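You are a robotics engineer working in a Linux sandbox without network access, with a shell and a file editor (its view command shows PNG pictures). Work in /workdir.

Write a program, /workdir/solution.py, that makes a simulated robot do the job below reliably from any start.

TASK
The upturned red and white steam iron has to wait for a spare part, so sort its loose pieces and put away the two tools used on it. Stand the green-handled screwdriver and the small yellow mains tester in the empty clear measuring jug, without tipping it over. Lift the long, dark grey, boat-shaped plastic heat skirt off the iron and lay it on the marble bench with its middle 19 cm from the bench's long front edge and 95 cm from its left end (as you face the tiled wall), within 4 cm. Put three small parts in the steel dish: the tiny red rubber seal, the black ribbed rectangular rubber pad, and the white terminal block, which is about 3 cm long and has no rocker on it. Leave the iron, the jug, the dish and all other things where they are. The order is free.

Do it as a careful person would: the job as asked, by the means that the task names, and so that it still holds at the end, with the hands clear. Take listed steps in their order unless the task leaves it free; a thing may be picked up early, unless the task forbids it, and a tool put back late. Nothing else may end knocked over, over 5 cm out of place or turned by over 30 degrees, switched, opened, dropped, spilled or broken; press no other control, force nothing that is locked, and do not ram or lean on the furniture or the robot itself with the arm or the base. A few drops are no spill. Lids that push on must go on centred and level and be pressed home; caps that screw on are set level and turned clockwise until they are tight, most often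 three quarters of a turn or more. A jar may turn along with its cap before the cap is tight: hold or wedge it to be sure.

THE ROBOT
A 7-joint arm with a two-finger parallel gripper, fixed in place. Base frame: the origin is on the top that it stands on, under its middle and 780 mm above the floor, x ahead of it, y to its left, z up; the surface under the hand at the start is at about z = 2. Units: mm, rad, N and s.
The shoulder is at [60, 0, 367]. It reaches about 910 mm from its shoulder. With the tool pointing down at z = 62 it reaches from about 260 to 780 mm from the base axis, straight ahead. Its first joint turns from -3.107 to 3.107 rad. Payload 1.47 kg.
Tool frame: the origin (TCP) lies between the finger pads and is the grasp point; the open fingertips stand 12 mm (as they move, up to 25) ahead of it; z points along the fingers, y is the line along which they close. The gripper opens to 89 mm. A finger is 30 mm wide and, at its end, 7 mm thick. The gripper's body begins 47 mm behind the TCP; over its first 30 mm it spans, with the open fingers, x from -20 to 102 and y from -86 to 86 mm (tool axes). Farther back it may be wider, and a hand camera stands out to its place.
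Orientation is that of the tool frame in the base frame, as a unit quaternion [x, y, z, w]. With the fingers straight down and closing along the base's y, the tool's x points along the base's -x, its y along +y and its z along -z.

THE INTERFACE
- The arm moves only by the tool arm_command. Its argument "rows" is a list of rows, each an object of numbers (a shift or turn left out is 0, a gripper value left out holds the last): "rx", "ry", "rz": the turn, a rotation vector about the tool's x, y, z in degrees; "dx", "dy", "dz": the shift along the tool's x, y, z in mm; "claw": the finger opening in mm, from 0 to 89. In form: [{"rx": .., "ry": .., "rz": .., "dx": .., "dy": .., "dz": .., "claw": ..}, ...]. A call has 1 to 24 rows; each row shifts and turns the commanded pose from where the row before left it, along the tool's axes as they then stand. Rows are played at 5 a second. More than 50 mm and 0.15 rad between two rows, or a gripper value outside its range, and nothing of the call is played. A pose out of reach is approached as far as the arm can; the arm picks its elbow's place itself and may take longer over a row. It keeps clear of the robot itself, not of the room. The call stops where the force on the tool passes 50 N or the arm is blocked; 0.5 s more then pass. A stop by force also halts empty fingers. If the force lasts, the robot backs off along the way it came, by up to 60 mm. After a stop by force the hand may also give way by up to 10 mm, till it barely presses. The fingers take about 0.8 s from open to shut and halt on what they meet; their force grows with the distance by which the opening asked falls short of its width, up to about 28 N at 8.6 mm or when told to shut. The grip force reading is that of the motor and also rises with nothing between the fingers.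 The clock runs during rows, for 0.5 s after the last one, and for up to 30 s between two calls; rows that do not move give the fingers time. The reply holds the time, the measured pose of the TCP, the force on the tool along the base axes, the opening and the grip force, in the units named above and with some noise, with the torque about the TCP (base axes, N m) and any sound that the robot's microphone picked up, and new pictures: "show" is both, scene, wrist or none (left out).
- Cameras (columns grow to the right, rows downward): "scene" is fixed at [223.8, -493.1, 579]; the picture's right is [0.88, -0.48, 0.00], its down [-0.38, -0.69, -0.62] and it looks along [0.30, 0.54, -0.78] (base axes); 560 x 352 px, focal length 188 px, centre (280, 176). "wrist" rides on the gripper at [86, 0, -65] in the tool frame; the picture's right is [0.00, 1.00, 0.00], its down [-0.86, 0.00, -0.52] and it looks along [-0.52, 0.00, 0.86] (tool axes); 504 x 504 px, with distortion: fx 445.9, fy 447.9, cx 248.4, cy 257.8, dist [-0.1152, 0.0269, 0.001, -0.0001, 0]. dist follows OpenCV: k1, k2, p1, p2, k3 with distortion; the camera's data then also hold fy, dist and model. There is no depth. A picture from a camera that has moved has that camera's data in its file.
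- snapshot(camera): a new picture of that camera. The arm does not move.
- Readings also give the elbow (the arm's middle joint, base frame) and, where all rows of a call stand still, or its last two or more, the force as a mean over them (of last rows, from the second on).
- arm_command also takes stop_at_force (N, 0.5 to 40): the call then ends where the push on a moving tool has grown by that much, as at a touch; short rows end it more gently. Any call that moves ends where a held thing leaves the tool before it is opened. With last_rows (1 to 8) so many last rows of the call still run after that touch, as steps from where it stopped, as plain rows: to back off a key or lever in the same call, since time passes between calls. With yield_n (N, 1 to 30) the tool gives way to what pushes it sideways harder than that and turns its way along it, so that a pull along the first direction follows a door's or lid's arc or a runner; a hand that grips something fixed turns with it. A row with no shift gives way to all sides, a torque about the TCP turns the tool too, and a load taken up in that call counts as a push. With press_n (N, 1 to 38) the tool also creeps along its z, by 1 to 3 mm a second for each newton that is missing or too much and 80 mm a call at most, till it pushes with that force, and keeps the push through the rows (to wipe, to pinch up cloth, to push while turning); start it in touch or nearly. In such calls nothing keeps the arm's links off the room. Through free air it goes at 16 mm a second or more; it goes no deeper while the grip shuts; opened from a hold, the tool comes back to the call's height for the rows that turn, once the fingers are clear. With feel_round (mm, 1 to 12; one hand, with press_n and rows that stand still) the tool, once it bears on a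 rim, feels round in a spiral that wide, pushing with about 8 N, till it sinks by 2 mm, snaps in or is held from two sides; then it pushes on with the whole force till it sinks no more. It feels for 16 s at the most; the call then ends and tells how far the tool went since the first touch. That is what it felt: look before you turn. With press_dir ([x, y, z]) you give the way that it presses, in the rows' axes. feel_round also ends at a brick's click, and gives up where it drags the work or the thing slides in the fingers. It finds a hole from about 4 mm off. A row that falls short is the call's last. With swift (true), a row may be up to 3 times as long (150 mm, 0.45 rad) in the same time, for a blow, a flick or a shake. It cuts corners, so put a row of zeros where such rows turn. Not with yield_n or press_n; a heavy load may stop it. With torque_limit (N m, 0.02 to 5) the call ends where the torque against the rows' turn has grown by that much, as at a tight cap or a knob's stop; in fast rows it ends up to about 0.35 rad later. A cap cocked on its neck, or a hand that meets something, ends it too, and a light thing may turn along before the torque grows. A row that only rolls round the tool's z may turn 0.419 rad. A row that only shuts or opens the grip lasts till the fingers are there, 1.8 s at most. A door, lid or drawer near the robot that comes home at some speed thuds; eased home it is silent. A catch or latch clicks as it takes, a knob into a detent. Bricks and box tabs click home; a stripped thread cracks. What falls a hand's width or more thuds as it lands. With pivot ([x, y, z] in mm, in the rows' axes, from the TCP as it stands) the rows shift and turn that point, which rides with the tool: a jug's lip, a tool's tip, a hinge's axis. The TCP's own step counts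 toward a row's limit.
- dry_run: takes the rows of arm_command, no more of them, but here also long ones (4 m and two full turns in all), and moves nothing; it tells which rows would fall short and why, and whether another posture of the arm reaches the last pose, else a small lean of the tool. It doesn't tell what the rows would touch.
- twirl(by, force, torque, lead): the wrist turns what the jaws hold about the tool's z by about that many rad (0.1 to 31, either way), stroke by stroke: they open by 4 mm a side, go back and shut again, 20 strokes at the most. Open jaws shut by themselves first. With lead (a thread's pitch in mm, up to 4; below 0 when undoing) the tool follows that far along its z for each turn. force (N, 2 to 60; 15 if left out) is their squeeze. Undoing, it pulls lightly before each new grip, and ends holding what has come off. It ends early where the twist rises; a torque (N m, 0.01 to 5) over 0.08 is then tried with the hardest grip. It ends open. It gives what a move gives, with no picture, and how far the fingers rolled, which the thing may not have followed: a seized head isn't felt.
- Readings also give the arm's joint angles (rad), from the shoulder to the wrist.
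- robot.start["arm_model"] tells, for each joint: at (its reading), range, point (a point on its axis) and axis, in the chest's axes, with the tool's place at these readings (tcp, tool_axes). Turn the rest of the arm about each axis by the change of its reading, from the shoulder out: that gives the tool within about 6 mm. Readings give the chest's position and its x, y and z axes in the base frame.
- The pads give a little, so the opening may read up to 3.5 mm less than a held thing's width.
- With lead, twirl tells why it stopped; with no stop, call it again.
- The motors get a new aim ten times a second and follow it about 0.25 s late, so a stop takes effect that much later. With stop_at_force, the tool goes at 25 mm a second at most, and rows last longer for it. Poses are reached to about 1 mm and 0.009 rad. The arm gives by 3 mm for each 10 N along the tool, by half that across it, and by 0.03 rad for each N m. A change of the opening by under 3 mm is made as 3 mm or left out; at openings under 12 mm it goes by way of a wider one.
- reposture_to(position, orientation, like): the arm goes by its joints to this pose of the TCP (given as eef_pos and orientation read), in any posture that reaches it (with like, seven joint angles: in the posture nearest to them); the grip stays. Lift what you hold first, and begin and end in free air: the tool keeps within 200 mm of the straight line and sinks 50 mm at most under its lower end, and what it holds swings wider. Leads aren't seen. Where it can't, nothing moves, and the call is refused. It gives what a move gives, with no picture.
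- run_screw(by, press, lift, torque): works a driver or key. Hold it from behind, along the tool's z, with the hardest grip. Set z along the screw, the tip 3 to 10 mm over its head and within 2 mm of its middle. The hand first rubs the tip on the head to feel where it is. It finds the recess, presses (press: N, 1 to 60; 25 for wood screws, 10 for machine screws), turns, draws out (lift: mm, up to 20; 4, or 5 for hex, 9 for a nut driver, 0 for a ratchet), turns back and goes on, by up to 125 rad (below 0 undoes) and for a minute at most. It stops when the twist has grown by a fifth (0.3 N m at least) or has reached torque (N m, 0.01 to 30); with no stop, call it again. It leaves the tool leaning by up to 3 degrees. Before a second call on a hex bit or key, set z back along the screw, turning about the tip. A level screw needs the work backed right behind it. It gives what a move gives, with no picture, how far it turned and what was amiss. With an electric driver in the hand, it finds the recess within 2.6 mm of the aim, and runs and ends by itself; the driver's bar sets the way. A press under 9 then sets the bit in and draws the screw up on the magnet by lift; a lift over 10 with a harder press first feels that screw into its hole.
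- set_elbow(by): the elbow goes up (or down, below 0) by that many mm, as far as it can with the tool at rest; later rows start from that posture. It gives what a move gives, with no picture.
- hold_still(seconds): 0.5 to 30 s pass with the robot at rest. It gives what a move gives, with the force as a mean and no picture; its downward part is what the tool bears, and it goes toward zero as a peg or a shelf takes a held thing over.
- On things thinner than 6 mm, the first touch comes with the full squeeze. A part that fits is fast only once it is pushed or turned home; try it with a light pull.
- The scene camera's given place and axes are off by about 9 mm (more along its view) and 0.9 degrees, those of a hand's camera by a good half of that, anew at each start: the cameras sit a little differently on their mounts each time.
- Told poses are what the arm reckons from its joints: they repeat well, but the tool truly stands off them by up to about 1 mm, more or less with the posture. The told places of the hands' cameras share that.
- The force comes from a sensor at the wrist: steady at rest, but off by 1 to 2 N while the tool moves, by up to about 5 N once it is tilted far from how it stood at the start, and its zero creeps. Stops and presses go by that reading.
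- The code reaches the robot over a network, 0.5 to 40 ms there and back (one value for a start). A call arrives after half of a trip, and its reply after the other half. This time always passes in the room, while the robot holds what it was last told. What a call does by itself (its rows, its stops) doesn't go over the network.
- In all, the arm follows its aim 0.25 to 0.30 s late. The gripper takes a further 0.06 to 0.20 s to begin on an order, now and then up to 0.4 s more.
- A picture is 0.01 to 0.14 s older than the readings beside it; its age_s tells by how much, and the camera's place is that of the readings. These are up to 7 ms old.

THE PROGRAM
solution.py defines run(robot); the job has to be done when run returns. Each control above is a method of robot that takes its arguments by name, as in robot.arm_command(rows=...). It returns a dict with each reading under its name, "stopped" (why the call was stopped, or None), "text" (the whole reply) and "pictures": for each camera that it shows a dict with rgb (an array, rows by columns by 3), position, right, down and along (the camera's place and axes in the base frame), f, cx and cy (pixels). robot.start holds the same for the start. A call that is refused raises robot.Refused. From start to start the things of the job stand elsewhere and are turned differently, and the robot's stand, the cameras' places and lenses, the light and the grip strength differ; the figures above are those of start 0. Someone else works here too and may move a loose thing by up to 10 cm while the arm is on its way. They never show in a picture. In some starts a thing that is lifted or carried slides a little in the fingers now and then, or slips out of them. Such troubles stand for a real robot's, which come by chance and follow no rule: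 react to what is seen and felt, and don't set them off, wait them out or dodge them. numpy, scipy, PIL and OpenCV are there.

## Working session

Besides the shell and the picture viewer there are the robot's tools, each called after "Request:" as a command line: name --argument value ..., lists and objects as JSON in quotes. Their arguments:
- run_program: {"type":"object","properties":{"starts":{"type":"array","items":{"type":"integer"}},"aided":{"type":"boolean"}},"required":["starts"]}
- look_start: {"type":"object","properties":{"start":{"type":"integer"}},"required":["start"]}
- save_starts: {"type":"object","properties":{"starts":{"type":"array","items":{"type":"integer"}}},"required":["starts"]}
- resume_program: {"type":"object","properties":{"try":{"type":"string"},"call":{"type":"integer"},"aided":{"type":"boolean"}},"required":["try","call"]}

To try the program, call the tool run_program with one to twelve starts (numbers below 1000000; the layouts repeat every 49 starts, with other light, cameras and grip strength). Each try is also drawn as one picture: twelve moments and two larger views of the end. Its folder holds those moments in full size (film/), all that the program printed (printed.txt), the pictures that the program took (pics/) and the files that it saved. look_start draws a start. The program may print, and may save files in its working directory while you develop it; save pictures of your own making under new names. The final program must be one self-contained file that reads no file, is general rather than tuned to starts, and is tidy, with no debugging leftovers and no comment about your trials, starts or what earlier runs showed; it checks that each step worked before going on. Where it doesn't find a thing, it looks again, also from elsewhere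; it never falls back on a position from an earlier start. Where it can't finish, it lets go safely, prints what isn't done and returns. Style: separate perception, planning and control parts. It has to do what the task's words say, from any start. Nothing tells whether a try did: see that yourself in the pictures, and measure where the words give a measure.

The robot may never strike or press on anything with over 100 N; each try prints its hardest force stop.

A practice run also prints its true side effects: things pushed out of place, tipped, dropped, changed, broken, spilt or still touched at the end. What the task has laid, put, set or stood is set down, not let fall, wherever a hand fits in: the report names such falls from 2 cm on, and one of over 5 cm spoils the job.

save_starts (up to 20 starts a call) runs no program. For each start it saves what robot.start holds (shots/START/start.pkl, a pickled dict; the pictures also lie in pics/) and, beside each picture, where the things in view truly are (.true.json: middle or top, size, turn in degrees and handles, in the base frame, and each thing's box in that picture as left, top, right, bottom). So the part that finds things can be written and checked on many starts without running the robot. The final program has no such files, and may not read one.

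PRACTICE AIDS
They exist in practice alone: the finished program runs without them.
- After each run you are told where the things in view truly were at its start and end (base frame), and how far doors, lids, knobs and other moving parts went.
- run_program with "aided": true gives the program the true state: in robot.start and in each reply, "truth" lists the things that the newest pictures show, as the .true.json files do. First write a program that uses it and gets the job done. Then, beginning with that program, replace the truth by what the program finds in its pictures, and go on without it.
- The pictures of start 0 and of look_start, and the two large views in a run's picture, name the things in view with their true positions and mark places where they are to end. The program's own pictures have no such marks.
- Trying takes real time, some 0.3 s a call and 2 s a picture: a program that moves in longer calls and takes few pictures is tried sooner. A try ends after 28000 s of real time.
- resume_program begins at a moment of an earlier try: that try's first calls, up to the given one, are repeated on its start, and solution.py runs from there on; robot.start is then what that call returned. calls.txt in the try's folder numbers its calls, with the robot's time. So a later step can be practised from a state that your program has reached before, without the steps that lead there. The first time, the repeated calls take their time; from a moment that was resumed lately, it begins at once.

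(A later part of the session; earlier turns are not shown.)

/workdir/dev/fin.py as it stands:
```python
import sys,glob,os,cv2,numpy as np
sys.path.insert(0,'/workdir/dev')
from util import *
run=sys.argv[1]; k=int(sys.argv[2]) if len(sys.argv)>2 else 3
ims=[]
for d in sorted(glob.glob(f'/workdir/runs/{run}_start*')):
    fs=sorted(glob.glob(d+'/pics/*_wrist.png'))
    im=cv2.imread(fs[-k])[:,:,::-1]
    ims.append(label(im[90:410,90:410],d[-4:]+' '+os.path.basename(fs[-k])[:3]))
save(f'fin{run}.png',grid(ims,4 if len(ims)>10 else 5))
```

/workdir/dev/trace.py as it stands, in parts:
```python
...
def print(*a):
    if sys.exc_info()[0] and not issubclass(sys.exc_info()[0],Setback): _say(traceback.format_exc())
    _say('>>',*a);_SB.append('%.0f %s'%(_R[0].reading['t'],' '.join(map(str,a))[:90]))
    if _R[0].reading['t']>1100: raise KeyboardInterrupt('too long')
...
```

Request:
run_program --starts '[1060,1061,1062,1063,1064,1065,1066,1067,1068,1069,1070,1071]'

```text
start 1060: the program ran to its end; ended at 410 s after 258 calls; force stops 0; side effects: none; picture: runs/056_start1060/film.png
truly, at the start (base frame, mm): green screwdriver middle [363.0, 90.0, 17.0], turned 45.0 degrees; measuring jug middle [579.0, -331.0, 75.0], turned -45.0 degrees; yellow mains tester middle [463.0, -209.0, 9.0], turned -45.0 degrees; iron heat skirt middle [648.0, 175.0, 161.0], turned 102.0 degrees; bench front strip top [323.0, -313.0, 0.0], turned -45.0 degrees; red steam seal middle [511.0, -84.0, 6.0], turned -32.0 degrees; steel parts dish middle [380.0, -91.0, 23.0], turned -42.0 degrees; black ribbed rubber pad middle [528.0, -473.0, 6.0], turned -136.0 degrees; terminal block middle [589.0, -105.0, 8.0], turned -61.0 degrees; skirt's neutral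 contact middle [647.0, 83.0, 153.0], slid to -0.0 (shut 0.0, open 2.0); iron heel cover middle [555.0, 70.0, 34.0], turned -67.0 degrees; small screw middle [494.0, 135.0, 29.0], turned 165.0 degrees; skirt's live contact middle [686.0, 92.0, 153.0], slid to -0.0 (shut 0.0, open 2.0); iron soleplate middle [599.0, -15.0, 35.0], turned -168.0 degrees; bit case lid middle [480.0, 197.0, 39.0], turned to -0.0 degrees (shut 0.0, open 165.0); screwdriver bit case middle [472.0, 201.0, 30.0], turned -18.0 degrees
truly, at the end (base frame, mm): green screwdriver middle [570.0, -334.0, 105.0], turned -171.0 degrees; measuring jug middle [579.0, -331.0, 75.0], turned -45.0 degrees; yellow mains tester middle [598.0, -303.0, 70.0], turned -60.0 degrees; iron heat skirt middle [293.0, -204.0, 13.0], turned -39.0 degrees; bench front strip top [323.0, -313.0, 0.0], turned -45.0 degrees; steel parts dish middle [380.0, -91.0, 23.0], turned -42.0 degrees; black ribbed rubber pad middle [402.0, -92.0, 22.0], turned -91.0 degrees; terminal block middle [353.0, -78.0, 22.0], turned -91.0 degrees; black rag middle [778.0, -246.0, 19.0], its own corners [[652.0, -140.0, 5.0], [821.0, -416.0, 5.0], [905.0, -331.0, 5.0], [750.0, -72.0, 29.0]], 56% lying open; iron soleplate middle [599.0, -15.0, 35.0], turned -168.0 degrees; small screw middle [780.0, -106.0, 29.0], turned -95.0 degrees
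truly, parts that move: skirt's neutral contact slides from 0 (shut) to 2 (open) mm: -0 at the start, -0 to -0 on the way, -0 at the end; skirt's live contact slides from 0 (shut) to 2 (open) mm: -0 at the start, -0 to -0 on the way, -0 at the end; bit case lid turns from 0 (shut) to 165 (open) degrees: -0 at the start, -0 to -0 on the way, -0 at the end; large fibre router back antenna turns from 18 (shut) to 95 (open) degrees: 17.7 at the start, 17.7 to 17.7 on the way, 17.7 at the end; round modem antenna turns from 85 (shut) to 95 (open) degrees: 85.1 at the start, 85.1 to 85.1 on the way, 85.1 at the end; steel terminal screw turns from 0 (shut) to 1080 (open) degrees: 0 at the start, 0 to 0 on the way, 0 at the end; top right small parts cabinet drawer slides from 0 (shut) to 125 (open) mm: 0 at the start, 0 to 0 on the way, 0 at the end; large fibre router power button slides from 0 (shut) to 2 (open) mm: -0 at the start, -0 to -0 on the way, -0 at the end
the fingers met something over the green screwdriver
All is put away.

start 1061: the program ran to its end; ended at 397 s after 259 calls; force stops 0; side effects: none; picture: runs/056_start1061/film.png
truly, at the start (base frame, mm): green screwdriver middle [363.0, 90.0, 17.0], turned 45.0 degrees; measuring jug middle [579.0, -331.0, 75.0], turned -45.0 degrees; yellow mains tester middle [463.0, -209.0, 9.0], turned -45.0 degrees; iron heat skirt middle [648.0, 175.0, 161.0], turned 102.0 degrees; bench front strip top [323.0, -313.0, 0.0], turned -45.0 degrees; red steam seal middle [500.0, -9.0, 6.0], turned 107.0 degrees; steel parts dish middle [382.0, -56.0, 23.0], turned -45.0 degrees; black ribbed rubber pad middle [186.0, -264.0, 6.0], turned 172.0 degrees; terminal block middle [569.0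, -152.0, 8.0], turned -61.0 degrees
truly, at the end (base frame, mm): green screwdriver middle [581.0, -326.0, 105.0], turned -124.0 degrees; measuring jug middle [579.0, -331.0, 75.0], turned -45.0 degrees; yellow mains tester middle [598.0, -302.0, 70.0], turned -59.0 degrees; iron heat skirt middle [296.0, -199.0, 13.0], turned 129.0 degrees; bench front strip top [323.0, -313.0, 0.0], turned -45.0 degrees; steel parts dish middle [382.0, -56.0, 23.0], turned -45.0 degrees; black ribbed rubber pad middle [405.0, -56.0, 22.0], turned -90.0 degrees; terminal block middle [357.0, -76.0, 22.0], turned 0.0 degrees; black rag middle [778.0, -246.0, 19.0], its own corners [[652.0, -140.0, 5.0], [821.0, -416.0, 5.0], [905.0, -331.0, 5.0], [750.0, -72.0, 29.0]], 56% lying open; iron soleplate middle [599.0, -15.0, 35.0], turned -168.0 degrees; small screw middle [780.0, -106.0, 29.0], turned -95.0 degrees
truly, parts that move: large fibre router back antenna turns from 18 (shut) to 95 (open) degrees: 17.7 at the start, 17.7 to 17.7 on the way, 17.7 at the end; bit case lid turns from 0 (shut) to 165 (open) degrees: -0 at the start, -0 to -0 on the way, -0 at the end; skirt's neutral contact slides from 0 (shut) to 2 (open) mm: -0 at the start, -0 to -0 on the way, -0 at the end; skirt's live contact slides from 0 (shut) to 2 (open) mm: -0 at the start, -0 to -0 on the way, -0 at the end; round modem antenna turns from 85 (shut) to 95 (open) degrees: 85.1 at the start, 85.1 to 85.1 on the way, 85.1 at the end; steel terminal screw turns from 0 (shut) to 1080 (open) degrees: 0 at the start, 0 to 0 on the way, -0 at the end; large fibre router power button slides from 0 (shut) to 2 (open) mm: -0 at the start, -0 to -0 on the way, -0 at the end; large fibre router front antenna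 turns from 4 (shut) to 95 (open) degrees: 4.4 at the start, 4.4 to 4.4 on the way, 4.4 at the end
All is put away.

start 1062: the program ran to its end; ended at 352 s after 242 calls; force stops 0; side effects: none; picture: runs/056_start1062/film.png
truly, at the start (base frame, mm): green screwdriver middle [393.0, 70.0, 17.0], turned 90.0 degrees; measuring jug middle [843.0, -75.0, 75.0], turned 0.0 degrees; yellow mains tester middle [675.0, -71.0, 9.0], turned 0.0 degrees; iron heat skirt middle [534.0, 332.0, 161.0], turned 147.0 degrees; bench front strip top [650.0, -243.0, 0.0], turned 0.0 degrees; red steam seal middle [679.0, 50.0, 6.0], turned -154.0 degrees; steel parts dish middle [510.0, -20.0, 23.0], turned 0.0 degrees; black ribbed rubber pad middle [471.0, -336.0, 6.0], turned 71.0 degrees; terminal block middle [729.0, 42.0, 8.0], turned -17.0 degrees
truly, at the end (base frame, mm): green screwdriver middle [842.0, -80.0, 105.0], turned -123.0 degrees; measuring jug middle [843.0, -75.0, 75.0], turned 0.0 degrees; yellow mains tester middle [856.0, -60.0, 69.0], turned -59.0 degrees; iron heat skirt middle [550.0, -186.0, 13.0], turned 173.0 degrees; bench front strip top [650.0, -243.0, 0.0], turned 0.0 degrees; steel parts dish middle [510.0, -20.0, 23.0], turned 0.0 degrees; black ribbed rubber pad middle [534.0, -20.0, 22.0], turned 90.0 degrees; terminal block middle [486.0, -2.0, 22.0], turned 0.0 degrees; skirt's live contact middle [641.0, -177.0, 5.0], slid to -0.0 (shut 0.0, open 2.0); black rag middle [925.0, 126.0, 19.0], its own corners [[760.0, 112.0, 5.0], [1075.0, 36.0, 5.0], [1074.0, 156.0, 5.0], [782.0, 229.0, 29.0]], 56% lying open; iron soleplate middle [635.0, 163.0, 35.0], turned -123.0 degrees
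truly, parts that move: skirt's neutral contact slides from 0 (shut) to 2 (open) mm: -0 at the start, -0 to -0 on the way, -0 at the end; skirt's live contact slides from 0 (shut) to 2 (open) mm: -0 at the start, -0 to -0 on the way, -0 at the end; round modem antenna turns from 85 (shut) to 95 (open) degrees: 85.1 at the start, 85.1 to 85.1 on the way, 85.1 at the end; large fibre router back antenna turns from 18 (shut) to 95 (open) degrees: 17.7 at the start, 17.7 to 17.7 on the way, 17.7 at the end; bit case lid turns from 0 (shut) to 165 (open) degrees: -0 at the start, -0 to -0 on the way, -0 at the end; pliers handle turns from 0 (shut) to 32 (open) degrees: 0 at the start, 0 to 0 on the way, 0 at the end; steel terminal screw turns from 0 (shut) to 1080 (open) degrees: 0 at the start, 0 to 0 on the way, 0 at the end; large fibre router front antenna turns from 4 (shut) to 95 (open) degrees: 4.4 at the start, 4.4 to 4.4 on the way, 4.4 at the end
the fingers did not close on the black rubber pad, but to 0 mm
All is put away.

start 1063: the program ran to its end; ended at 340 s after 238 calls; force stops 0; side effects: none; picture: runs/056_start1063/film.png
truly, at the start (base frame, mm): green screwdriver middle [443.0, 70.0, 17.0], turned 90.0 degrees; measuring jug middle [893.0, -75.0, 75.0], turned 0.0 degrees; yellow mains tester middle [725.0, -71.0, 9.0], turned 0.0 degrees; iron heat skirt middle [584.0, 332.0, 161.0], turned 147.0 degrees; bench front strip top [700.0, -243.0, 0.0], turned 0.0 degrees; red steam seal middle [595.0, 81.0, 6.0], turned 14.0 degrees; steel parts dish middle [526.0, -50.0, 23.0], turned -179.0 degrees; black ribbed rubber pad middle [738.0, -249.0, 6.0], turned -43.0 degrees; terminal block middle [641.0, 18.0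, 8.0], turned -151.0 degrees; large fibre router back antenna middle [420.0, 424.0, 90.0], turned to 17.7 degrees (shut 18.0, open 95.0); bit case lid middle [450.0, 229.0, 39.0], turned to -0.0 degrees (shut 0.0, open 165.0); large fibre router middle [254.0, 335.0, 51.0], turned 50.0 degrees; screwdriver bit case middle [442.0, 226.0, 30.0], turned 27.0 degrees; skirt's neutral contact middle [649.0, 266.0, 153.0], slid to -0.0 (shut 0.0, open 2.0); large fibre router front antenna middle [179.0, 264.0, 58.0], turned to 4.4 degrees (shut 4.0, open 95.0); skirt screw middle [409.0, 352.0, 30.0], turned -105.0 degrees
truly, at the end (base frame, mm): green screwdriver middle [892.0, -81.0, 105.0], turned -122.0 degrees; measuring jug middle [895.0, -75.0, 75.0], turned 2.0 degrees; yellow mains tester middle [912.0, -63.0, 70.0], turned -77.0 degrees; iron heat skirt middle [600.0, -191.0, 13.0], turned 179.0 degrees; bench front strip top [700.0, -243.0, 0.0], turned 0.0 degrees; steel parts dish middle [526.0, -50.0, 23.0], turned -179.0 degrees; black ribbed rubber pad middle [547.0, -48.0, 22.0], turned -90.0 degrees; skirt's live contact middle [690.0, -172.0, 5.0], slid to -0.0 (shut 0.0, open 2.0); black rag middle [975.0, 126.0, 19.0], its own corners [[810.0, 112.0, 5.0], [1125.0, 36.0, 5.0], [1124.0, 156.0, 5.0], [832.0, 229.0, 29.0]], 56% lying open; iron soleplate middle [685.0, 163.0, 35.0], turned -123.0 degrees; small screw middle [877.0, 226.0, 29.0], turned -50.0 degrees
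truly, parts that move: large fibre router back antenna turns from 18 (shut) to 95 (open) degrees: 17.7 at the start, 17.7 to 17.7 on the way, 17.7 at the end; bit case lid turns from 0 (shut) to 165 (open) degrees: -0 at the start, -0 to -0 on the way, -0 at the end; skirt's neutral contact slides from 0 (shut) to 2 (open) mm: -0 at the start, -0 to -0 on the way, -0 at the end; large fibre router front antenna turns from 4 (shut) to 95 (open) degrees: 4.4 at the start, 4.4 to 4.4 on the way, 4.4 at the end; skirt's live contact slides from 0 (shut) to 2 (open) mm: -0 at the start, -0 to -0 on the way, -0 at the end; round modem antenna turns from 85 (shut) to 95 (open) degrees: 85.1 at the start, 85.1 to 85.1 on the way, 85.1 at the end; steel terminal screw turns from 0 (shut) to 1080 (open) degrees: 0 at the start, 0 to 0 on the way, 0 at the end; pliers handle turns from 0 (shut) to 32 (open) degrees: 0 at the start, 0 to 0 on the way, 0 at the end
the fingers did not close on the white terminal block, but to 0 mm
the red rubber seal slipped from the fingers
All is put away.

start 1064: the program ran to its end; ended at 337 s after 238 calls; force stops 0; side effects: none; picture: runs/056_start1064/film.png
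truly, at the start (base frame, mm): green screwdriver middle [443.0, 70.0, 17.0], turned 90.0 degrees; measuring jug middle [893.0, -75.0, 75.0], turned 0.0 degrees; yellow mains tester middle [725.0, -71.0, 9.0], turned 0.0 degrees; iron heat skirt middle [584.0, 332.0, 161.0], turned 147.0 degrees; bench front strip top [700.0, -243.0, 0.0], turned 0.0 degrees; red steam seal middle [771.0, 34.0, 6.0], turned -50.0 degrees; steel parts dish middle [560.0, -20.0, 23.0], turned 0.0 degrees; black ribbed rubber pad middle [560.0, -134.0, 7.0], turned -166.0 degrees; terminal block middle [762.0, 74.0, 8.0], turned 61.0 degrees; bit case lid middle [450.0, 229.0, 39.0], turned to -0.0 degrees (shut 0.0, open 165.0); skirt's neutral contact middle [649.0, 266.0, 153.0], slid to -0.0 (shut 0.0, open 2.0); screwdriver bit case middle [442.0, 226.0, 30.0], turned 27.0 degrees
truly, at the end (base frame, mm): green screwdriver middle [892.0, -80.0, 105.0], turned -123.0 degrees; measuring jug middle [893.0, -75.0, 75.0], turned 0.0 degrees; yellow mains tester middle [911.0, -65.0, 70.0], turned -78.0 degrees; iron heat skirt middle [602.0, -185.0, 13.0], turned 174.0 degrees; bench front strip top [700.0, -243.0, 0.0], turned 0.0 degrees; steel parts dish middle [560.0, -20.0, 23.0], turned 0.0 degrees; black ribbed rubber pad middle [562.0, -34.0, 22.0], turned 180.0 degrees; skirt's live contact middle [693.0, -176.0, 5.0], slid to -0.0 (shut 0.0, open 2.0); black rag middle [975.0, 126.0, 19.0], its own corners [[810.0, 112.0, 5.0], [1125.0, 36.0, 5.0], [1124.0, 156.0, 5.0], [832.0, 229.0, 29.0]], 56% lying open; iron soleplate middle [685.0, 163.0, 35.0], turned -123.0 degrees; steel terminal screw middle [743.0, 217.0, 43.0], turned to 0.0 degrees (shut 0.0, open 1080.0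); small screw middle [877.0, 226.0, 29.0], turned -50.0 degrees
truly, parts that move: bit case lid turns from 0 (shut) to 165 (open) degrees: -0 at the start, -0 to -0 on the way, -0 at the end; skirt's neutral contact slides from 0 (shut) to 2 (open) mm: -0 at the start, -0 to -0 on the way, -0 at the end; skirt's live contact slides from 0 (shut) to 2 (open) mm: -0 at the start, -0 to -0 on the way, -0 at the end; round modem antenna turns from 85 (shut) to 95 (open) degrees: 85.1 at the start, 85.1 to 85.1 on the way, 85.1 at the end; large fibre router back antenna turns from 18 (shut) to 95 (open) degrees: 17.7 at the start, 17.7 to 17.7 on the way, 17.7 at the end; steel terminal screw turns from 0 (shut) to 1080 (open) degrees: 0 at the start, 0 to 0 on the way, 0 at the end; pliers handle turns from 0 (shut) to 32 (open) degrees: 0 at the start, 0 to 0 on the way, 0 at the end; brass terminal screw turns from 0 (shut) to 1080 (open) degrees: 360 at the start, 360 to 360 on the way, 360 at the end
the black rubber pad slipped from the fingers
All is put away.

start 1065: the program ran to its end; ended at 383 s after 254 calls; force stops 0; side effects: none; picture: runs/056_start1065/film.png
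truly, at the start (base frame, mm): green screwdriver middle [193.0, 320.0, 17.0], turned 90.0 degrees; measuring jug middle [643.0, 175.0, 75.0], turned 0.0 degrees; yellow mains tester middle [475.0, 179.0, 9.0], turned 0.0 degrees; iron heat skirt middle [334.0, 582.0, 161.0], turned 147.0 degrees; bench front strip top [450.0, 7.0, 0.0], turned 0.0 degrees; red steam seal middle [415.0, 318.0, 6.0], turned 16.0 degrees; steel parts dish middle [310.0, 230.0, 23.0], turned 0.0 degrees; black ribbed rubber pad middle [347.0, 62.0, 6.0], turned -73.0 degrees; terminal block middle [534.0, 316.0, 8.0], turned 151.0 degrees
truly, at the end (base frame, mm): green screwdriver middle [641.0, 170.0, 105.0], turned -123.0 degrees; measuring jug middle [643.0, 175.0, 75.0], turned 0.0 degrees; yellow mains tester middle [629.0, 207.0, 70.0], turned 0.0 degrees; iron heat skirt middle [348.0, 63.0, 13.0], turned 174.0 degrees; bench front strip top [450.0, 7.0, 0.0], turned 0.0 degrees; steel parts dish middle [310.0, 230.0, 23.0], turned 0.0 degrees; black ribbed rubber pad middle [335.0, 231.0, 22.0], turned -90.0 degrees; terminal block middle [297.0, 244.0, 22.0], turned -90.0 degrees; skirt's live contact middle [440.0, 73.0, 5.0], slid to -0.0 (shut 0.0, open 2.0); skirt's neutral contact middle [435.0, 33.0, 5.0], slid to -0.0 (shut 0.0, open 2.0); black rag middle [725.0, 376.0, 19.0], its own corners [[560.0, 362.0, 5.0], [875.0, 286.0, 5.0], [874.0, 406.0, 5.0], [582.0, 479.0, 29.0]], 56% lying open; iron soleplate middle [435.0, 413.0, 35.0], turned -123.0 degrees
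truly, parts that move: skirt's neutral contact slides from 0 (shut) to 2 (open) mm: -0 at the start, -0 to -0 on the way, -0 at the end; skirt's live contact slides from 0 (shut) to 2 (open) mm: -0 at the start, -0 to -0 on the way, -0 at the end; bit case lid turns from 0 (shut) to 165 (open) degrees: -0 at the start, -0 to -0 on the way, -0 at the end; large fibre router back antenna turns from 18 (shut) to 95 (open) degrees: 17.7 at the start, 17.7 to 17.7 on the way, 17.7 at the end; steel terminal screw turns from 0 (shut) to 1080 (open) degrees: 0 at the start, 0 to 0 on the way, 0 at the end; brass terminal screw turns from 0 (shut) to 1080 (open) degrees: 360 at the start, 360 to 360 on the way, 360 at the end; pliers handle turns from 0 (shut) to 32 (open) degrees: 0 at the start, 0 to 0 on the way, 0 at the end; large fibre router front antenna turns from 4 (shut) to 95 (open) degrees: 4.4 at the start, 4.4 to 4.4 on the way, 4.4 at the end
the fingers met something over the white terminal block
All is put away.

start 1066: the program ran to its end; ended at 363 s after 249 calls; force stops 0; side effects: none; picture: runs/056_start1066/film.png
truly, at the start (base frame, mm): green screwdriver middle [443.0, 70.0, 17.0], turned 90.0 degrees; measuring jug middle [893.0, -75.0, 75.0], turned 0.0 degrees; yellow mains tester middle [725.0, -71.0, 9.0], turned 0.0 degrees; iron heat skirt middle [584.0, 332.0, 161.0], turned 147.0 degrees; bench front strip top [700.0, -243.0, 0.0], turned 0.0 degrees; red steam seal middle [699.0, 15.0, 6.0], turned 92.0 degrees; steel parts dish middle [560.0, -20.0, 23.0], turned 0.0 degrees; black ribbed rubber pad middle [714.0, -251.0, 6.0], turned -161.0 degrees; terminal block middle [766.0, 114.0, 8.0], turned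 -66.0 degrees; large fibre router back antenna middle [420.0, 424.0, 90.0], turned to 17.7 degrees (shut 18.0, open 95.0); skirt's neutral contact middle [649.0, 266.0, 153.0], slid to -0.0 (shut 0.0, open 2.0); skirt's live contact middle [670.0, 300.0, 153.0], slid to -0.0 (shut 0.0, open 2.0); bit case lid middle [450.0, 229.0, 39.0], turned to -0.0 degrees (shut 0.0, open 165.0); skirt screw middle [409.0, 352.0, 30.0], turned -105.0 degrees; size one slotted driver bit middle [391.0, 230.0, 33.0], turned 27.0 degrees; size three star driver bit middle [421.0, 221.0, 33.0], turned 27.0 degrees
truly, at the end (base frame, mm): green screwdriver middle [892.0, -80.0, 105.0], turned -123.0 degrees; measuring jug middle [893.0, -75.0, 75.0], turned 0.0 degrees; yellow mains tester middle [908.0, -62.0, 70.0], turned -68.0 degrees; iron heat skirt middle [603.0, -184.0, 13.0], turned 174.0 degrees; bench front strip top [700.0, -243.0, 0.0], turned 0.0 degrees; steel parts dish middle [560.0, -20.0, 23.0], turned 0.0 degrees; black ribbed rubber pad middle [582.0, -20.0, 22.0], turned -90.0 degrees; terminal block middle [533.0, 4.0, 22.0], turned 1.0 degrees; skirt's live contact middle [694.0, -174.0, 5.0], slid to -0.0 (shut 0.0, open 2.0); black rag middle [975.0, 126.0, 19.0], its own corners [[810.0, 112.0, 5.0], [1125.0, 36.0, 5.0], [1124.0, 156.0, 5.0], [832.0, 229.0, 29.0]], 56% lying open; iron soleplate middle [685.0, 163.0, 35.0], turned -123.0 degrees; steel terminal screw middle [743.0, 217.0, 43.0], turned to 0.0 degrees (shut 0.0, open 1080.0); small screw middle [877.0, 226.0, 29.0], turned -50.0 degrees
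truly, parts that move: large fibre router back antenna turns from 18 (shut) to 95 (open) degrees: 17.7 at the start, 17.7 to 17.7 on the way, 17.7 at the end; skirt's neutral contact slides from 0 (shut) to 2 (open) mm: -0 at the start, -0 to -0 on the way, -0 at the end; skirt's live contact slides from 0 (shut) to 2 (open) mm: -0 at the start, -0 to -0 on the way, -0 at the end; bit case lid turns from 0 (shut) to 165 (open) degrees: -0 at the start, -0 to -0 on the way, -0 at the end; round modem antenna turns from 85 (shut) to 95 (open) degrees: 85.1 at the start, 85.1 to 85.1 on the way, 85.1 at the end; steel terminal screw turns from 0 (shut) to 1080 (open) degrees: 0 at the start, 0 to 0 on the way, 0 at the end; pliers handle turns from 0 (shut) to 32 (open) degrees: 0 at the start, 0 to 0 on the way, 0 at the end; brass terminal screw turns from 0 (shut) to 1080 (open) degrees: 360 at the start, 360 to 360 on the way, 360 at the end
the fingers did not close on the red rubber seal, but to 0 mm
All is put away.

start 1067: the program ran to its end; ended at 466 s after 300 calls; force stops 0; side effects: none; picture: runs/056_start1067/film.png
truly, at the start (base frame, mm): green screwdriver middle [363.0, 90.0, 17.0], turned 45.0 degrees; measuring jug middle [579.0, -331.0, 75.0], turned -45.0 degrees; yellow mains tester middle [463.0, -209.0, 9.0], turned -45.0 degrees; iron heat skirt middle [648.0, 175.0, 161.0], turned 102.0 degrees; bench front strip top [323.0, -313.0, 0.0], turned -45.0 degrees; red steam seal middle [542.0, -83.0, 6.0], turned 127.0 degrees; steel parts dish middle [280.0, 21.0, 23.0], turned -42.0 degrees; black ribbed rubber pad middle [499.0, -452.0, 6.0], turned 111.0 degrees; terminal block middle [436.0, -40.0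, 8.0], turned 43.0 degrees
truly, at the end (base frame, mm): green screwdriver middle [568.0, -334.0, 105.0], turned 178.0 degrees; measuring jug middle [579.0, -331.0, 75.0], turned -45.0 degrees; yellow mains tester middle [596.0, -303.0, 70.0], turned -60.0 degrees; iron heat skirt middle [289.0, -195.0, 13.0], turned 130.0 degrees; bench front strip top [323.0, -313.0, 0.0], turned -45.0 degrees; steel parts dish middle [280.0, 21.0, 23.0], turned -42.0 degrees; black ribbed rubber pad middle [300.0, 14.0, 22.0], turned -121.0 degrees; terminal block middle [275.0, 52.0, 22.0], turned -30.0 degrees; black rag middle [778.0, -246.0, 19.0], its own corners [[652.0, -140.0, 5.0], [821.0, -416.0, 5.0], [905.0, -331.0, 5.0], [750.0, -73.0, 29.0]], 56% lying open; iron soleplate middle [599.0, -15.0, 35.0], turned -168.0 degrees; small screw middle [780.0, -106.0, 29.0], turned -95.0 degrees
truly, parts that move: steel terminal screw turns from 0 (shut) to 1080 (open) degrees: 0 at the start, 0 to 0 on the way, 0 at the end; large fibre router back antenna turns from 18 (shut) to 95 (open) degrees: 17.7 at the start, 17.7 to 17.7 on the way, 17.7 at the end; round modem antenna turns from 85 (shut) to 95 (open) degrees: 85.1 at the start, 85.1 to 85.1 on the way, 85.1 at the end; bit case lid turns from 0 (shut) to 165 (open) degrees: -0 at the start, -0 to -0 on the way, -0 at the end; skirt's neutral contact slides from 0 (shut) to 2 (open) mm: -0 at the start, -0 to -0 on the way, -0 at the end; skirt's live contact slides from 0 (shut) to 2 (open) mm: -0 at the start, -0 to -0 on the way, -0 at the end; top right small parts cabinet drawer slides from 0 (shut) to 125 (open) mm: 0 at the start, 0 to 0 on the way, 0 at the end; large fibre router power button slides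 from 0 (shut) to 2 (open) mm: -0 at the start, -0 to -0 on the way, -0 at the end
the green screwdriver slipped from the fingers
the heat skirt slipped from the fingers
All is put away.

start 1068: the program ran to its end; ended at 317 s after 220 calls; force stops 0; side effects: none; picture: runs/056_start1068/film.png
truly, at the start (base frame, mm): green screwdriver middle [393.0, 70.0, 17.0], turned 90.0 degrees; measuring jug middle [843.0, -75.0, 75.0], turned 0.0 degrees; yellow mains tester middle [675.0, -71.0, 9.0], turned 0.0 degrees; iron heat skirt middle [534.0, 332.0, 161.0], turned 147.0 degrees; bench front strip top [650.0, -243.0, 0.0], turned 0.0 degrees; red steam seal middle [717.0, 34.0, 6.0], turned -81.0 degrees; steel parts dish middle [510.0, -20.0, 23.0], turned 0.0 degrees; black ribbed rubber pad middle [648.0, -308.0, 6.0], turned 77.0 degrees; terminal block middle [655.0, 37.0, 8.0], turned 1.0 degrees
truly, at the end (base frame, mm): green screwdriver middle [842.0, -80.0, 105.0], turned -123.0 degrees; measuring jug middle [843.0, -75.0, 75.0], turned 0.0 degrees; yellow mains tester middle [856.0, -58.0, 70.0], turned -60.0 degrees; iron heat skirt middle [551.0, -184.0, 13.0], turned 172.0 degrees; bench front strip top [650.0, -243.0, 0.0], turned 0.0 degrees; steel parts dish middle [510.0, -20.0, 23.0], turned 0.0 degrees; black ribbed rubber pad middle [533.0, -22.0, 22.0], turned 90.0 degrees; terminal block middle [487.0, 0.0, 22.0], turned 0.0 degrees; skirt's live contact middle [643.0, -176.0, 5.0], slid to -0.0 (shut 0.0, open 2.0); black rag middle [925.0, 126.0, 19.0], its own corners [[760.0, 112.0, 5.0], [1075.0, 36.0, 5.0], [1074.0, 156.0, 5.0], [782.0, 229.0, 29.0]], 56% lying open; iron soleplate middle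 [635.0, 163.0, 35.0], turned -123.0 degrees; steel terminal screw middle [693.0, 217.0, 43.0], turned to 0.0 degrees (shut 0.0, open 1080.0); small screw middle [827.0, 226.0, 29.0], turned -50.0 degrees
truly, parts that move: skirt's neutral contact slides from 0 (shut) to 2 (open) mm: -0 at the start, -0 to -0 on the way, -0 at the end; skirt's live contact slides from 0 (shut) to 2 (open) mm: -0 at the start, -0 to -0 on the way, -0 at the end; round modem antenna turns from 85 (shut) to 95 (open) degrees: 85.1 at the start, 85.1 to 85.1 on the way, 85.1 at the end; large fibre router back antenna turns from 18 (shut) to 95 (open) degrees: 17.7 at the start, 17.7 to 17.7 on the way, 17.7 at the end; bit case lid turns from 0 (shut) to 165 (open) degrees: -0 at the start, -0 to -0 on the way, -0 at the end; pliers handle turns from 0 (shut) to 32 (open) degrees: 0 at the start, 0 to 0 on the way, 0 at the end; steel terminal screw turns from 0 (shut) to 1080 (open) degrees: 0 at the start, 0 to 0 on the way, 0 at the end; large fibre router front antenna turns from 4 (shut) to 95 (open) degrees: 4.4 at the start, 4.4 to 4.4 on the way, 4.4 at the end
All is put away.

start 1069: the program ran to its end; ended at 370 s after 246 calls; force stops 0; side effects: none; picture: runs/056_start1069/film.png
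truly, at the start (base frame, mm): green screwdriver middle [363.0, 89.0, 17.0], turned 45.0 degrees; measuring jug middle [579.0, -331.0, 75.0], turned -45.0 degrees; yellow mains tester middle [463.0, -209.0, 9.0], turned -45.0 degrees; iron heat skirt middle [648.0, 175.0, 161.0], turned 102.0 degrees; bench front strip top [323.0, -313.0, 0.0], turned -45.0 degrees; steel parts dish middle [382.0, -57.0, 23.0], turned -45.0 degrees; black ribbed rubber pad middle [478.0, -502.0, 6.0], turned -163.0 degrees; skirt's neutral contact middle [647.0, 83.0, 153.0], slid to -0.0 (shut 0.0, open 2.0); large fibre router back antenna middle [597.0, 356.0, 90.0], turned to 17.7 degrees (shut 18.0, open 95.0); skirt's live contact middle [686.0, 92.0, 153.0], slid to -0.0 (shut 0.0, open 2.0); bit case lid middle [480.0, 197.0, 39.0], turned to -0.0 degrees (shut 0.0, open 165.0); screwdriver bit case middle [472.0, 201.0, 30.0], turned -18.0 degrees; skirt screw middle [538.0, 313.0, 30.0], turned -150.0 degrees; steam iron housing middle [684.0, 166.0, 87.0], turned 111.0 degrees; large fibre router middle [416.0, 411.0, 51.0], turned 5.0 degrees; black cord clamp middle [542.0, 165.0, 29.0], turned -4.0 degrees
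truly, at the end (base frame, mm): green screwdriver middle [567.0, -334.0, 105.0], turned 176.0 degrees; measuring jug middle [579.0, -331.0, 75.0], turned -45.0 degrees; yellow mains tester middle [596.0, -305.0, 70.0], turned -60.0 degrees; iron heat skirt middle [292.0, -200.0, 13.0], turned 129.0 degrees; bench front strip top [323.0, -313.0, 0.0], turned -45.0 degrees; steel parts dish middle [381.0, -56.0, 23.0], turned -44.0 degrees; black ribbed rubber pad middle [402.0, -54.0, 22.0], turned -89.0 degrees; black rag middle [778.0, -247.0, 19.0], its own corners [[652.0, -140.0, 5.0], [821.0, -417.0, 5.0], [905.0, -331.0, 5.0], [750.0, -73.0, 29.0]], 56% lying open; iron soleplate middle [599.0, -16.0, 35.0], turned -168.0 degrees; small screw middle [780.0, -106.0, 29.0], turned -95.0 degrees
truly, parts that move: skirt's neutral contact slides from 0 (shut) to 2 (open) mm: -0 at the start, -0 to -0 on the way, -0 at the end; large fibre router back antenna turns from 18 (shut) to 95 (open) degrees: 17.7 at the start, 17.7 to 17.7 on the way, 17.7 at the end; skirt's live contact slides from 0 (shut) to 2 (open) mm: -0 at the start, -0 to -0 on the way, -0 at the end; bit case lid turns from 0 (shut) to 165 (open) degrees: -0 at the start, -0 to -0 on the way, -0 at the end; round modem antenna turns from 85 (shut) to 95 (open) degrees: 85.1 at the start, 85.1 to 85.1 on the way, 85.1 at the end; steel terminal screw turns from 0 (shut) to 1080 (open) degrees: 0 at the start, 0 to 0 on the way, 0 at the end; top right small parts cabinet drawer slides from 0 (shut) to 125 (open) mm: 0 at the start, 0 to 0 on the way, 0 at the end; bottom right small parts cabinet drawer slides from 0 (shut) to 125 (open) mm: 0 at the start, 0 to 0 on the way, 0 at the end
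All is put away.

start 1070: the program ran to its end; ended at 339 s after 226 calls; force stops 0; side effects: none; picture: runs/056_start1070/film.png
truly, at the start (base frame, mm): green screwdriver middle [393.0, 70.0, 17.0], turned 90.0 degrees; measuring jug middle [843.0, -75.0, 75.0], turned 0.0 degrees; yellow mains tester middle [675.0, -71.0, 9.0], turned 0.0 degrees; iron heat skirt middle [534.0, 332.0, 161.0], turned 147.0 degrees; bench front strip top [650.0, -243.0, 0.0], turned 0.0 degrees; red steam seal middle [629.0, 77.0, 6.0], turned 113.0 degrees; steel parts dish middle [510.0, -20.0, 23.0], turned 0.0 degrees; black ribbed rubber pad middle [550.0, -159.0, 6.0], turned -161.0 degrees; terminal block middle [715.0, 91.0, 8.0], turned -44.0 degrees
truly, at the end (base frame, mm): green screwdriver middle [842.0, -80.0, 105.0], turned -123.0 degrees; measuring jug middle [843.0, -75.0, 75.0], turned 0.0 degrees; yellow mains tester middle [856.0, -60.0, 70.0], turned -60.0 degrees; iron heat skirt middle [551.0, -187.0, 13.0], turned 173.0 degrees; bench front strip top [650.0, -243.0, 0.0], turned 0.0 degrees; steel parts dish middle [510.0, -20.0, 23.0], turned 0.0 degrees; black ribbed rubber pad middle [535.0, -23.0, 22.0], turned -90.0 degrees; terminal block middle [496.0, -46.0, 22.0], turned -90.0 degrees; skirt's live contact middle [643.0, -178.0, 5.0], slid to -0.0 (shut 0.0, open 2.0); black rag middle [925.0, 126.0, 19.0], its own corners [[760.0, 112.0, 5.0], [1075.0, 36.0, 5.0], [1074.0, 156.0, 5.0], [782.0, 229.0, 29.0]], 56% lying open; iron soleplate middle [635.0, 163.0, 35.0], turned -123.0 degrees
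truly, parts that move: skirt's neutral contact slides from 0 (shut) to 2 (open) mm: -0 at the start, -0 to -0 on the way, -0 at the end; skirt's live contact slides from 0 (shut) to 2 (open) mm: -0 at the start, -0 to -0 on the way, -0 at the end; round modem antenna turns from 85 (shut) to 95 (open) degrees: 85.1 at the start, 85.1 to 85.1 on the way, 85.1 at the end; large fibre router back antenna turns from 18 (shut) to 95 (open) degrees: 17.7 at the start, 17.7 to 17.7 on the way, 17.7 at the end; bit case lid turns from 0 (shut) to 165 (open) degrees: -0 at the start, -0 to -0 on the way, -0 at the end; pliers handle turns from 0 (shut) to 32 (open) degrees: 0 at the start, 0 to 0 on the way, 0 at the end; steel terminal screw turns from 0 (shut) to 1080 (open) degrees: 0 at the start, 0 to 0 on the way, 0 at the end; brass terminal screw turns from 0 (shut) to 1080 (open) degrees: 360 at the start, 360 to 360 on the way, 360 at the end
All is put away.

start 1071: the program ran to its end; ended at 329 s after 223 calls; force stops 0; side effects: none; picture: runs/056_start1071/film.png
truly, at the start (base frame, mm): green screwdriver middle [393.0, 70.0, 17.0], turned 90.0 degrees; measuring jug middle [843.0, -75.0, 75.0], turned 0.0 degrees; yellow mains tester middle [675.0, -71.0, 9.0], turned 0.0 degrees; iron heat skirt middle [534.0, 332.0, 161.0], turned 147.0 degrees; bench front strip top [650.0, -243.0, 0.0], turned 0.0 degrees; red steam seal middle [770.0, 7.0, 6.0], turned -112.0 degrees; steel parts dish middle [510.0, -20.0, 23.0], turned 0.0 degrees; black ribbed rubber pad middle [539.0, -222.0, 6.0], turned -95.0 degrees; terminal block middle [699.0, 100.0, 8.0], turned 46.0 degrees; skirt's neutral contact middle [599.0, 266.0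, 153.0], slid to -0.0 (shut 0.0, open 2.0); bit case lid middle [400.0, 229.0, 39.0], turned to -0.0 degrees (shut 0.0, open 165.0); small screw middle [454.0, 194.0, 29.0], turned -150.0 degrees; size two star driver bit middle [361.0, 216.0, 33.0], turned 27.0 degrees; size three star driver bit middle [371.0, 221.0, 33.0], turned 27.0 degrees; size four star driver bit middle [381.0, 226.0, 33.0], turned 27.0 degrees; size five star driver bit middle [391.0, 232.0, 33.0], turned 27.0 degrees
truly, at the end (base frame, mm): green screwdriver middle [842.0, -79.0, 105.0], turned -123.0 degrees; measuring jug middle [843.0, -75.0, 75.0], turned 0.0 degrees; yellow mains tester middle [856.0, -58.0, 70.0], turned -59.0 degrees; iron heat skirt middle [549.0, -186.0, 13.0], turned 174.0 degrees; bench front strip top [650.0, -243.0, 0.0], turned 0.0 degrees; steel parts dish middle [510.0, -20.0, 23.0], turned 0.0 degrees; black ribbed rubber pad middle [535.0, -19.0, 22.0], turned -90.0 degrees; terminal block middle [482.0, 4.0, 22.0], turned 90.0 degrees; skirt's live contact middle [641.0, -175.0, 5.0], slid to -0.0 (shut 0.0, open 2.0); black rag middle [925.0, 126.0, 19.0], its own corners [[760.0, 112.0, 5.0], [1075.0, 36.0, 5.0], [1074.0, 156.0, 5.0], [782.0, 229.0, 29.0]], 56% lying open; iron soleplate middle [635.0, 163.0, 35.0], turned -123.0 degrees; small screw middle [827.0, 226.0, 29.0], turned -50.0 degrees
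truly, parts that move: skirt's neutral contact slides from 0 (shut) to 2 (open) mm: -0 at the start, -0 to -0 on the way, -0 at the end; bit case lid turns from 0 (shut) to 165 (open) degrees: -0 at the start, -0 to -0 on the way, -0 at the end; skirt's live contact slides from 0 (shut) to 2 (open) mm: -0 at the start, -0 to -0 on the way, -0 at the end; round modem antenna turns from 85 (shut) to 95 (open) degrees: 85.1 at the start, 85.1 to 85.1 on the way, 85.1 at the end; large fibre router back antenna turns from 18 (shut) to 95 (open) degrees: 17.7 at the start, 17.7 to 17.7 on the way, 17.7 at the end; pliers handle turns from 0 (shut) to 32 (open) degrees: 0 at the start, 0 to 0 on the way, 0 at the end; steel terminal screw turns from 0 (shut) to 1080 (open) degrees: 0 at the start, 0 to 0 on the way, 0 at the end; brass terminal screw turns from 0 (shut) to 1080 (open) degrees: 360 at the start, 360 to 360 on the way, 360 at the end
All is put away.
```

```bash
cd /workdir; rm -f view/*; python3 dev/fin.py 056 3; ls view; cmp solution.py dev/final_v2.py && cmp solution.py runs/056_start1071/solution.py && echo same
python3 - <<'E'
import numpy as np
g={'A':(600,-183),'B':(323-100*.7071+60*.7071,-313+100*.7071+60*.7071),'C':(550,-183),'D':(350,67)}
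e={1060:('B',293,-204),1061:('B',296,-199),1062:('C',550,-186),1063:('A',600,-191),1064:('A',602,-185),1065:('D',348,63),1066:('A',603,-184),1067:('B',289,-195),1068:('C',551,-184),1069:('B',292,-200),1070:('C',551,-187),1071:('C',549,-186)}
print({k:round(float(np.hypot(x-g[s][0],y-g[s][1]))) for k,(s,x,y) in e.items()})
E
```

```text
fin056.png
same
{1060: 4, 1061: 2, 1062: 3, 1063: 8, 1064: 3, 1065: 4, 1066: 3, 1067: 8, 1068: 1, 1069: 3, 1070: 4, 1071: 3}
```

View /workdir/view/fin056.png

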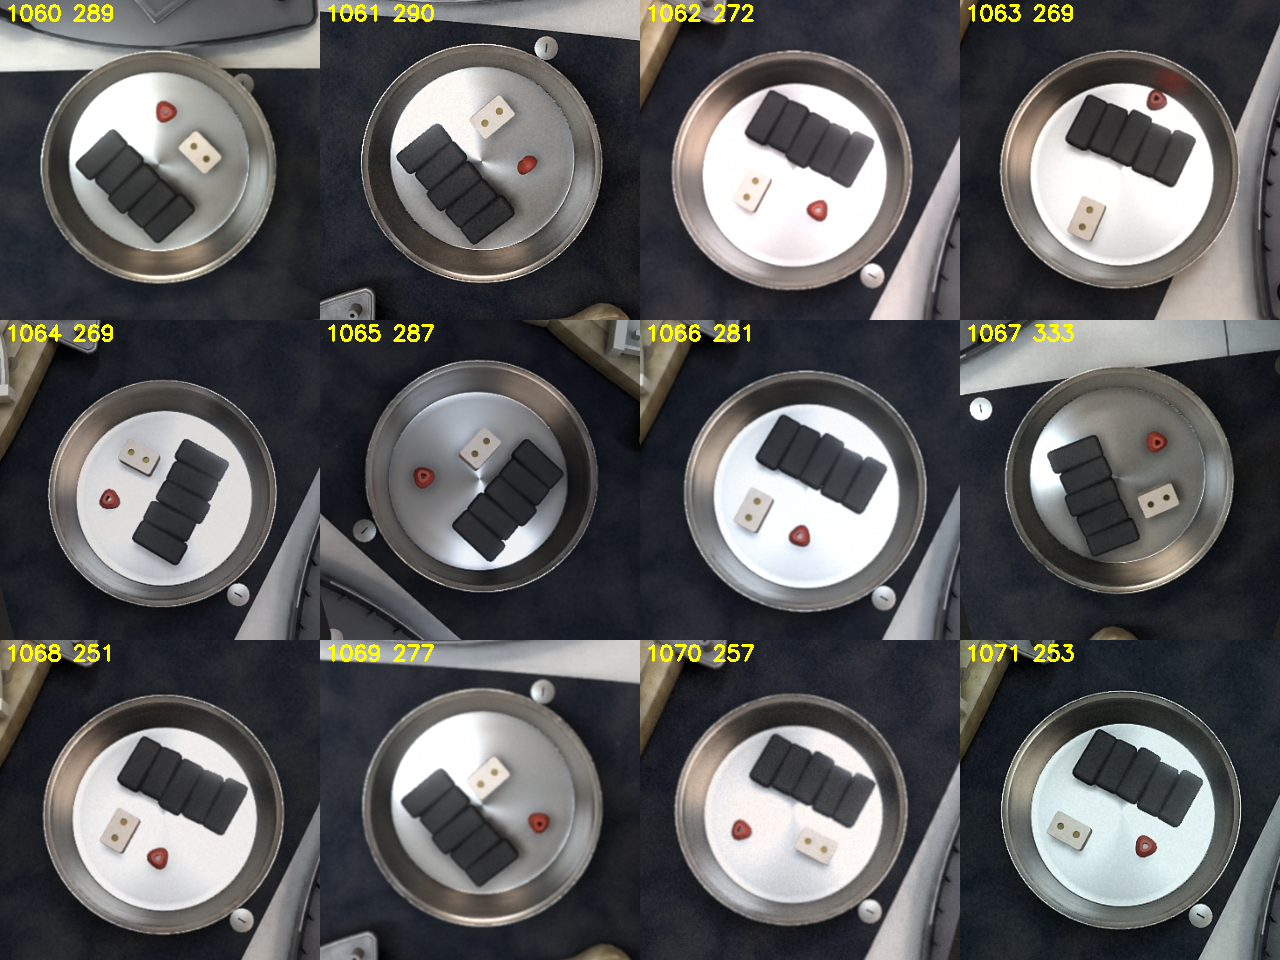

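```bash
cd /workdir; python3 - <<'E'
import glob,cv2,numpy as np
rows=[]
for run,lo,hi in (('056_start1063',19,27),('056_start1064',11,19)):
    f=sorted(glob.glob(f'runs/{run}/pics/*wrist.png'))
    if run.endswith('63'): lo,hi=21,29
    ims=[]
    for p in f[lo:hi]:
        im=cv2.resize(cv2.imread(p),(200,200),interpolation=cv2.INTER_AREA);cv2.putText(im,run[-4:]+' '+p.split('/')[-1][:3],(3,14),0,0.45,(0,255,255),1);ims.append(im)
    rows.append(np.hstack(ims))
cv2.imwrite('view/slips.png',np.vstack(rows))
E
```

```text
(no output)
```

View /workdir/view/slips.png

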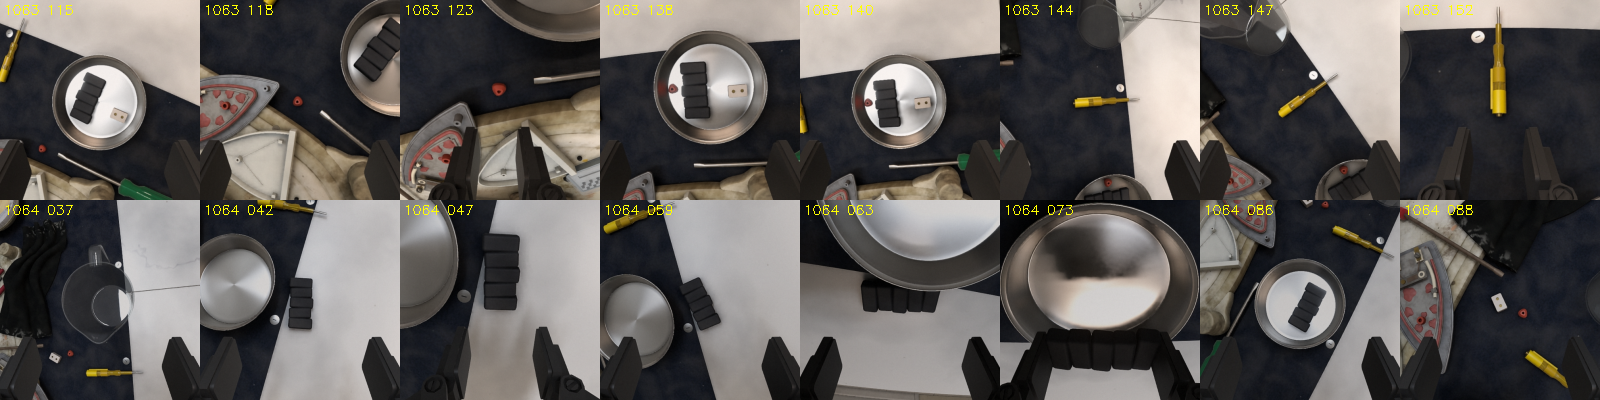

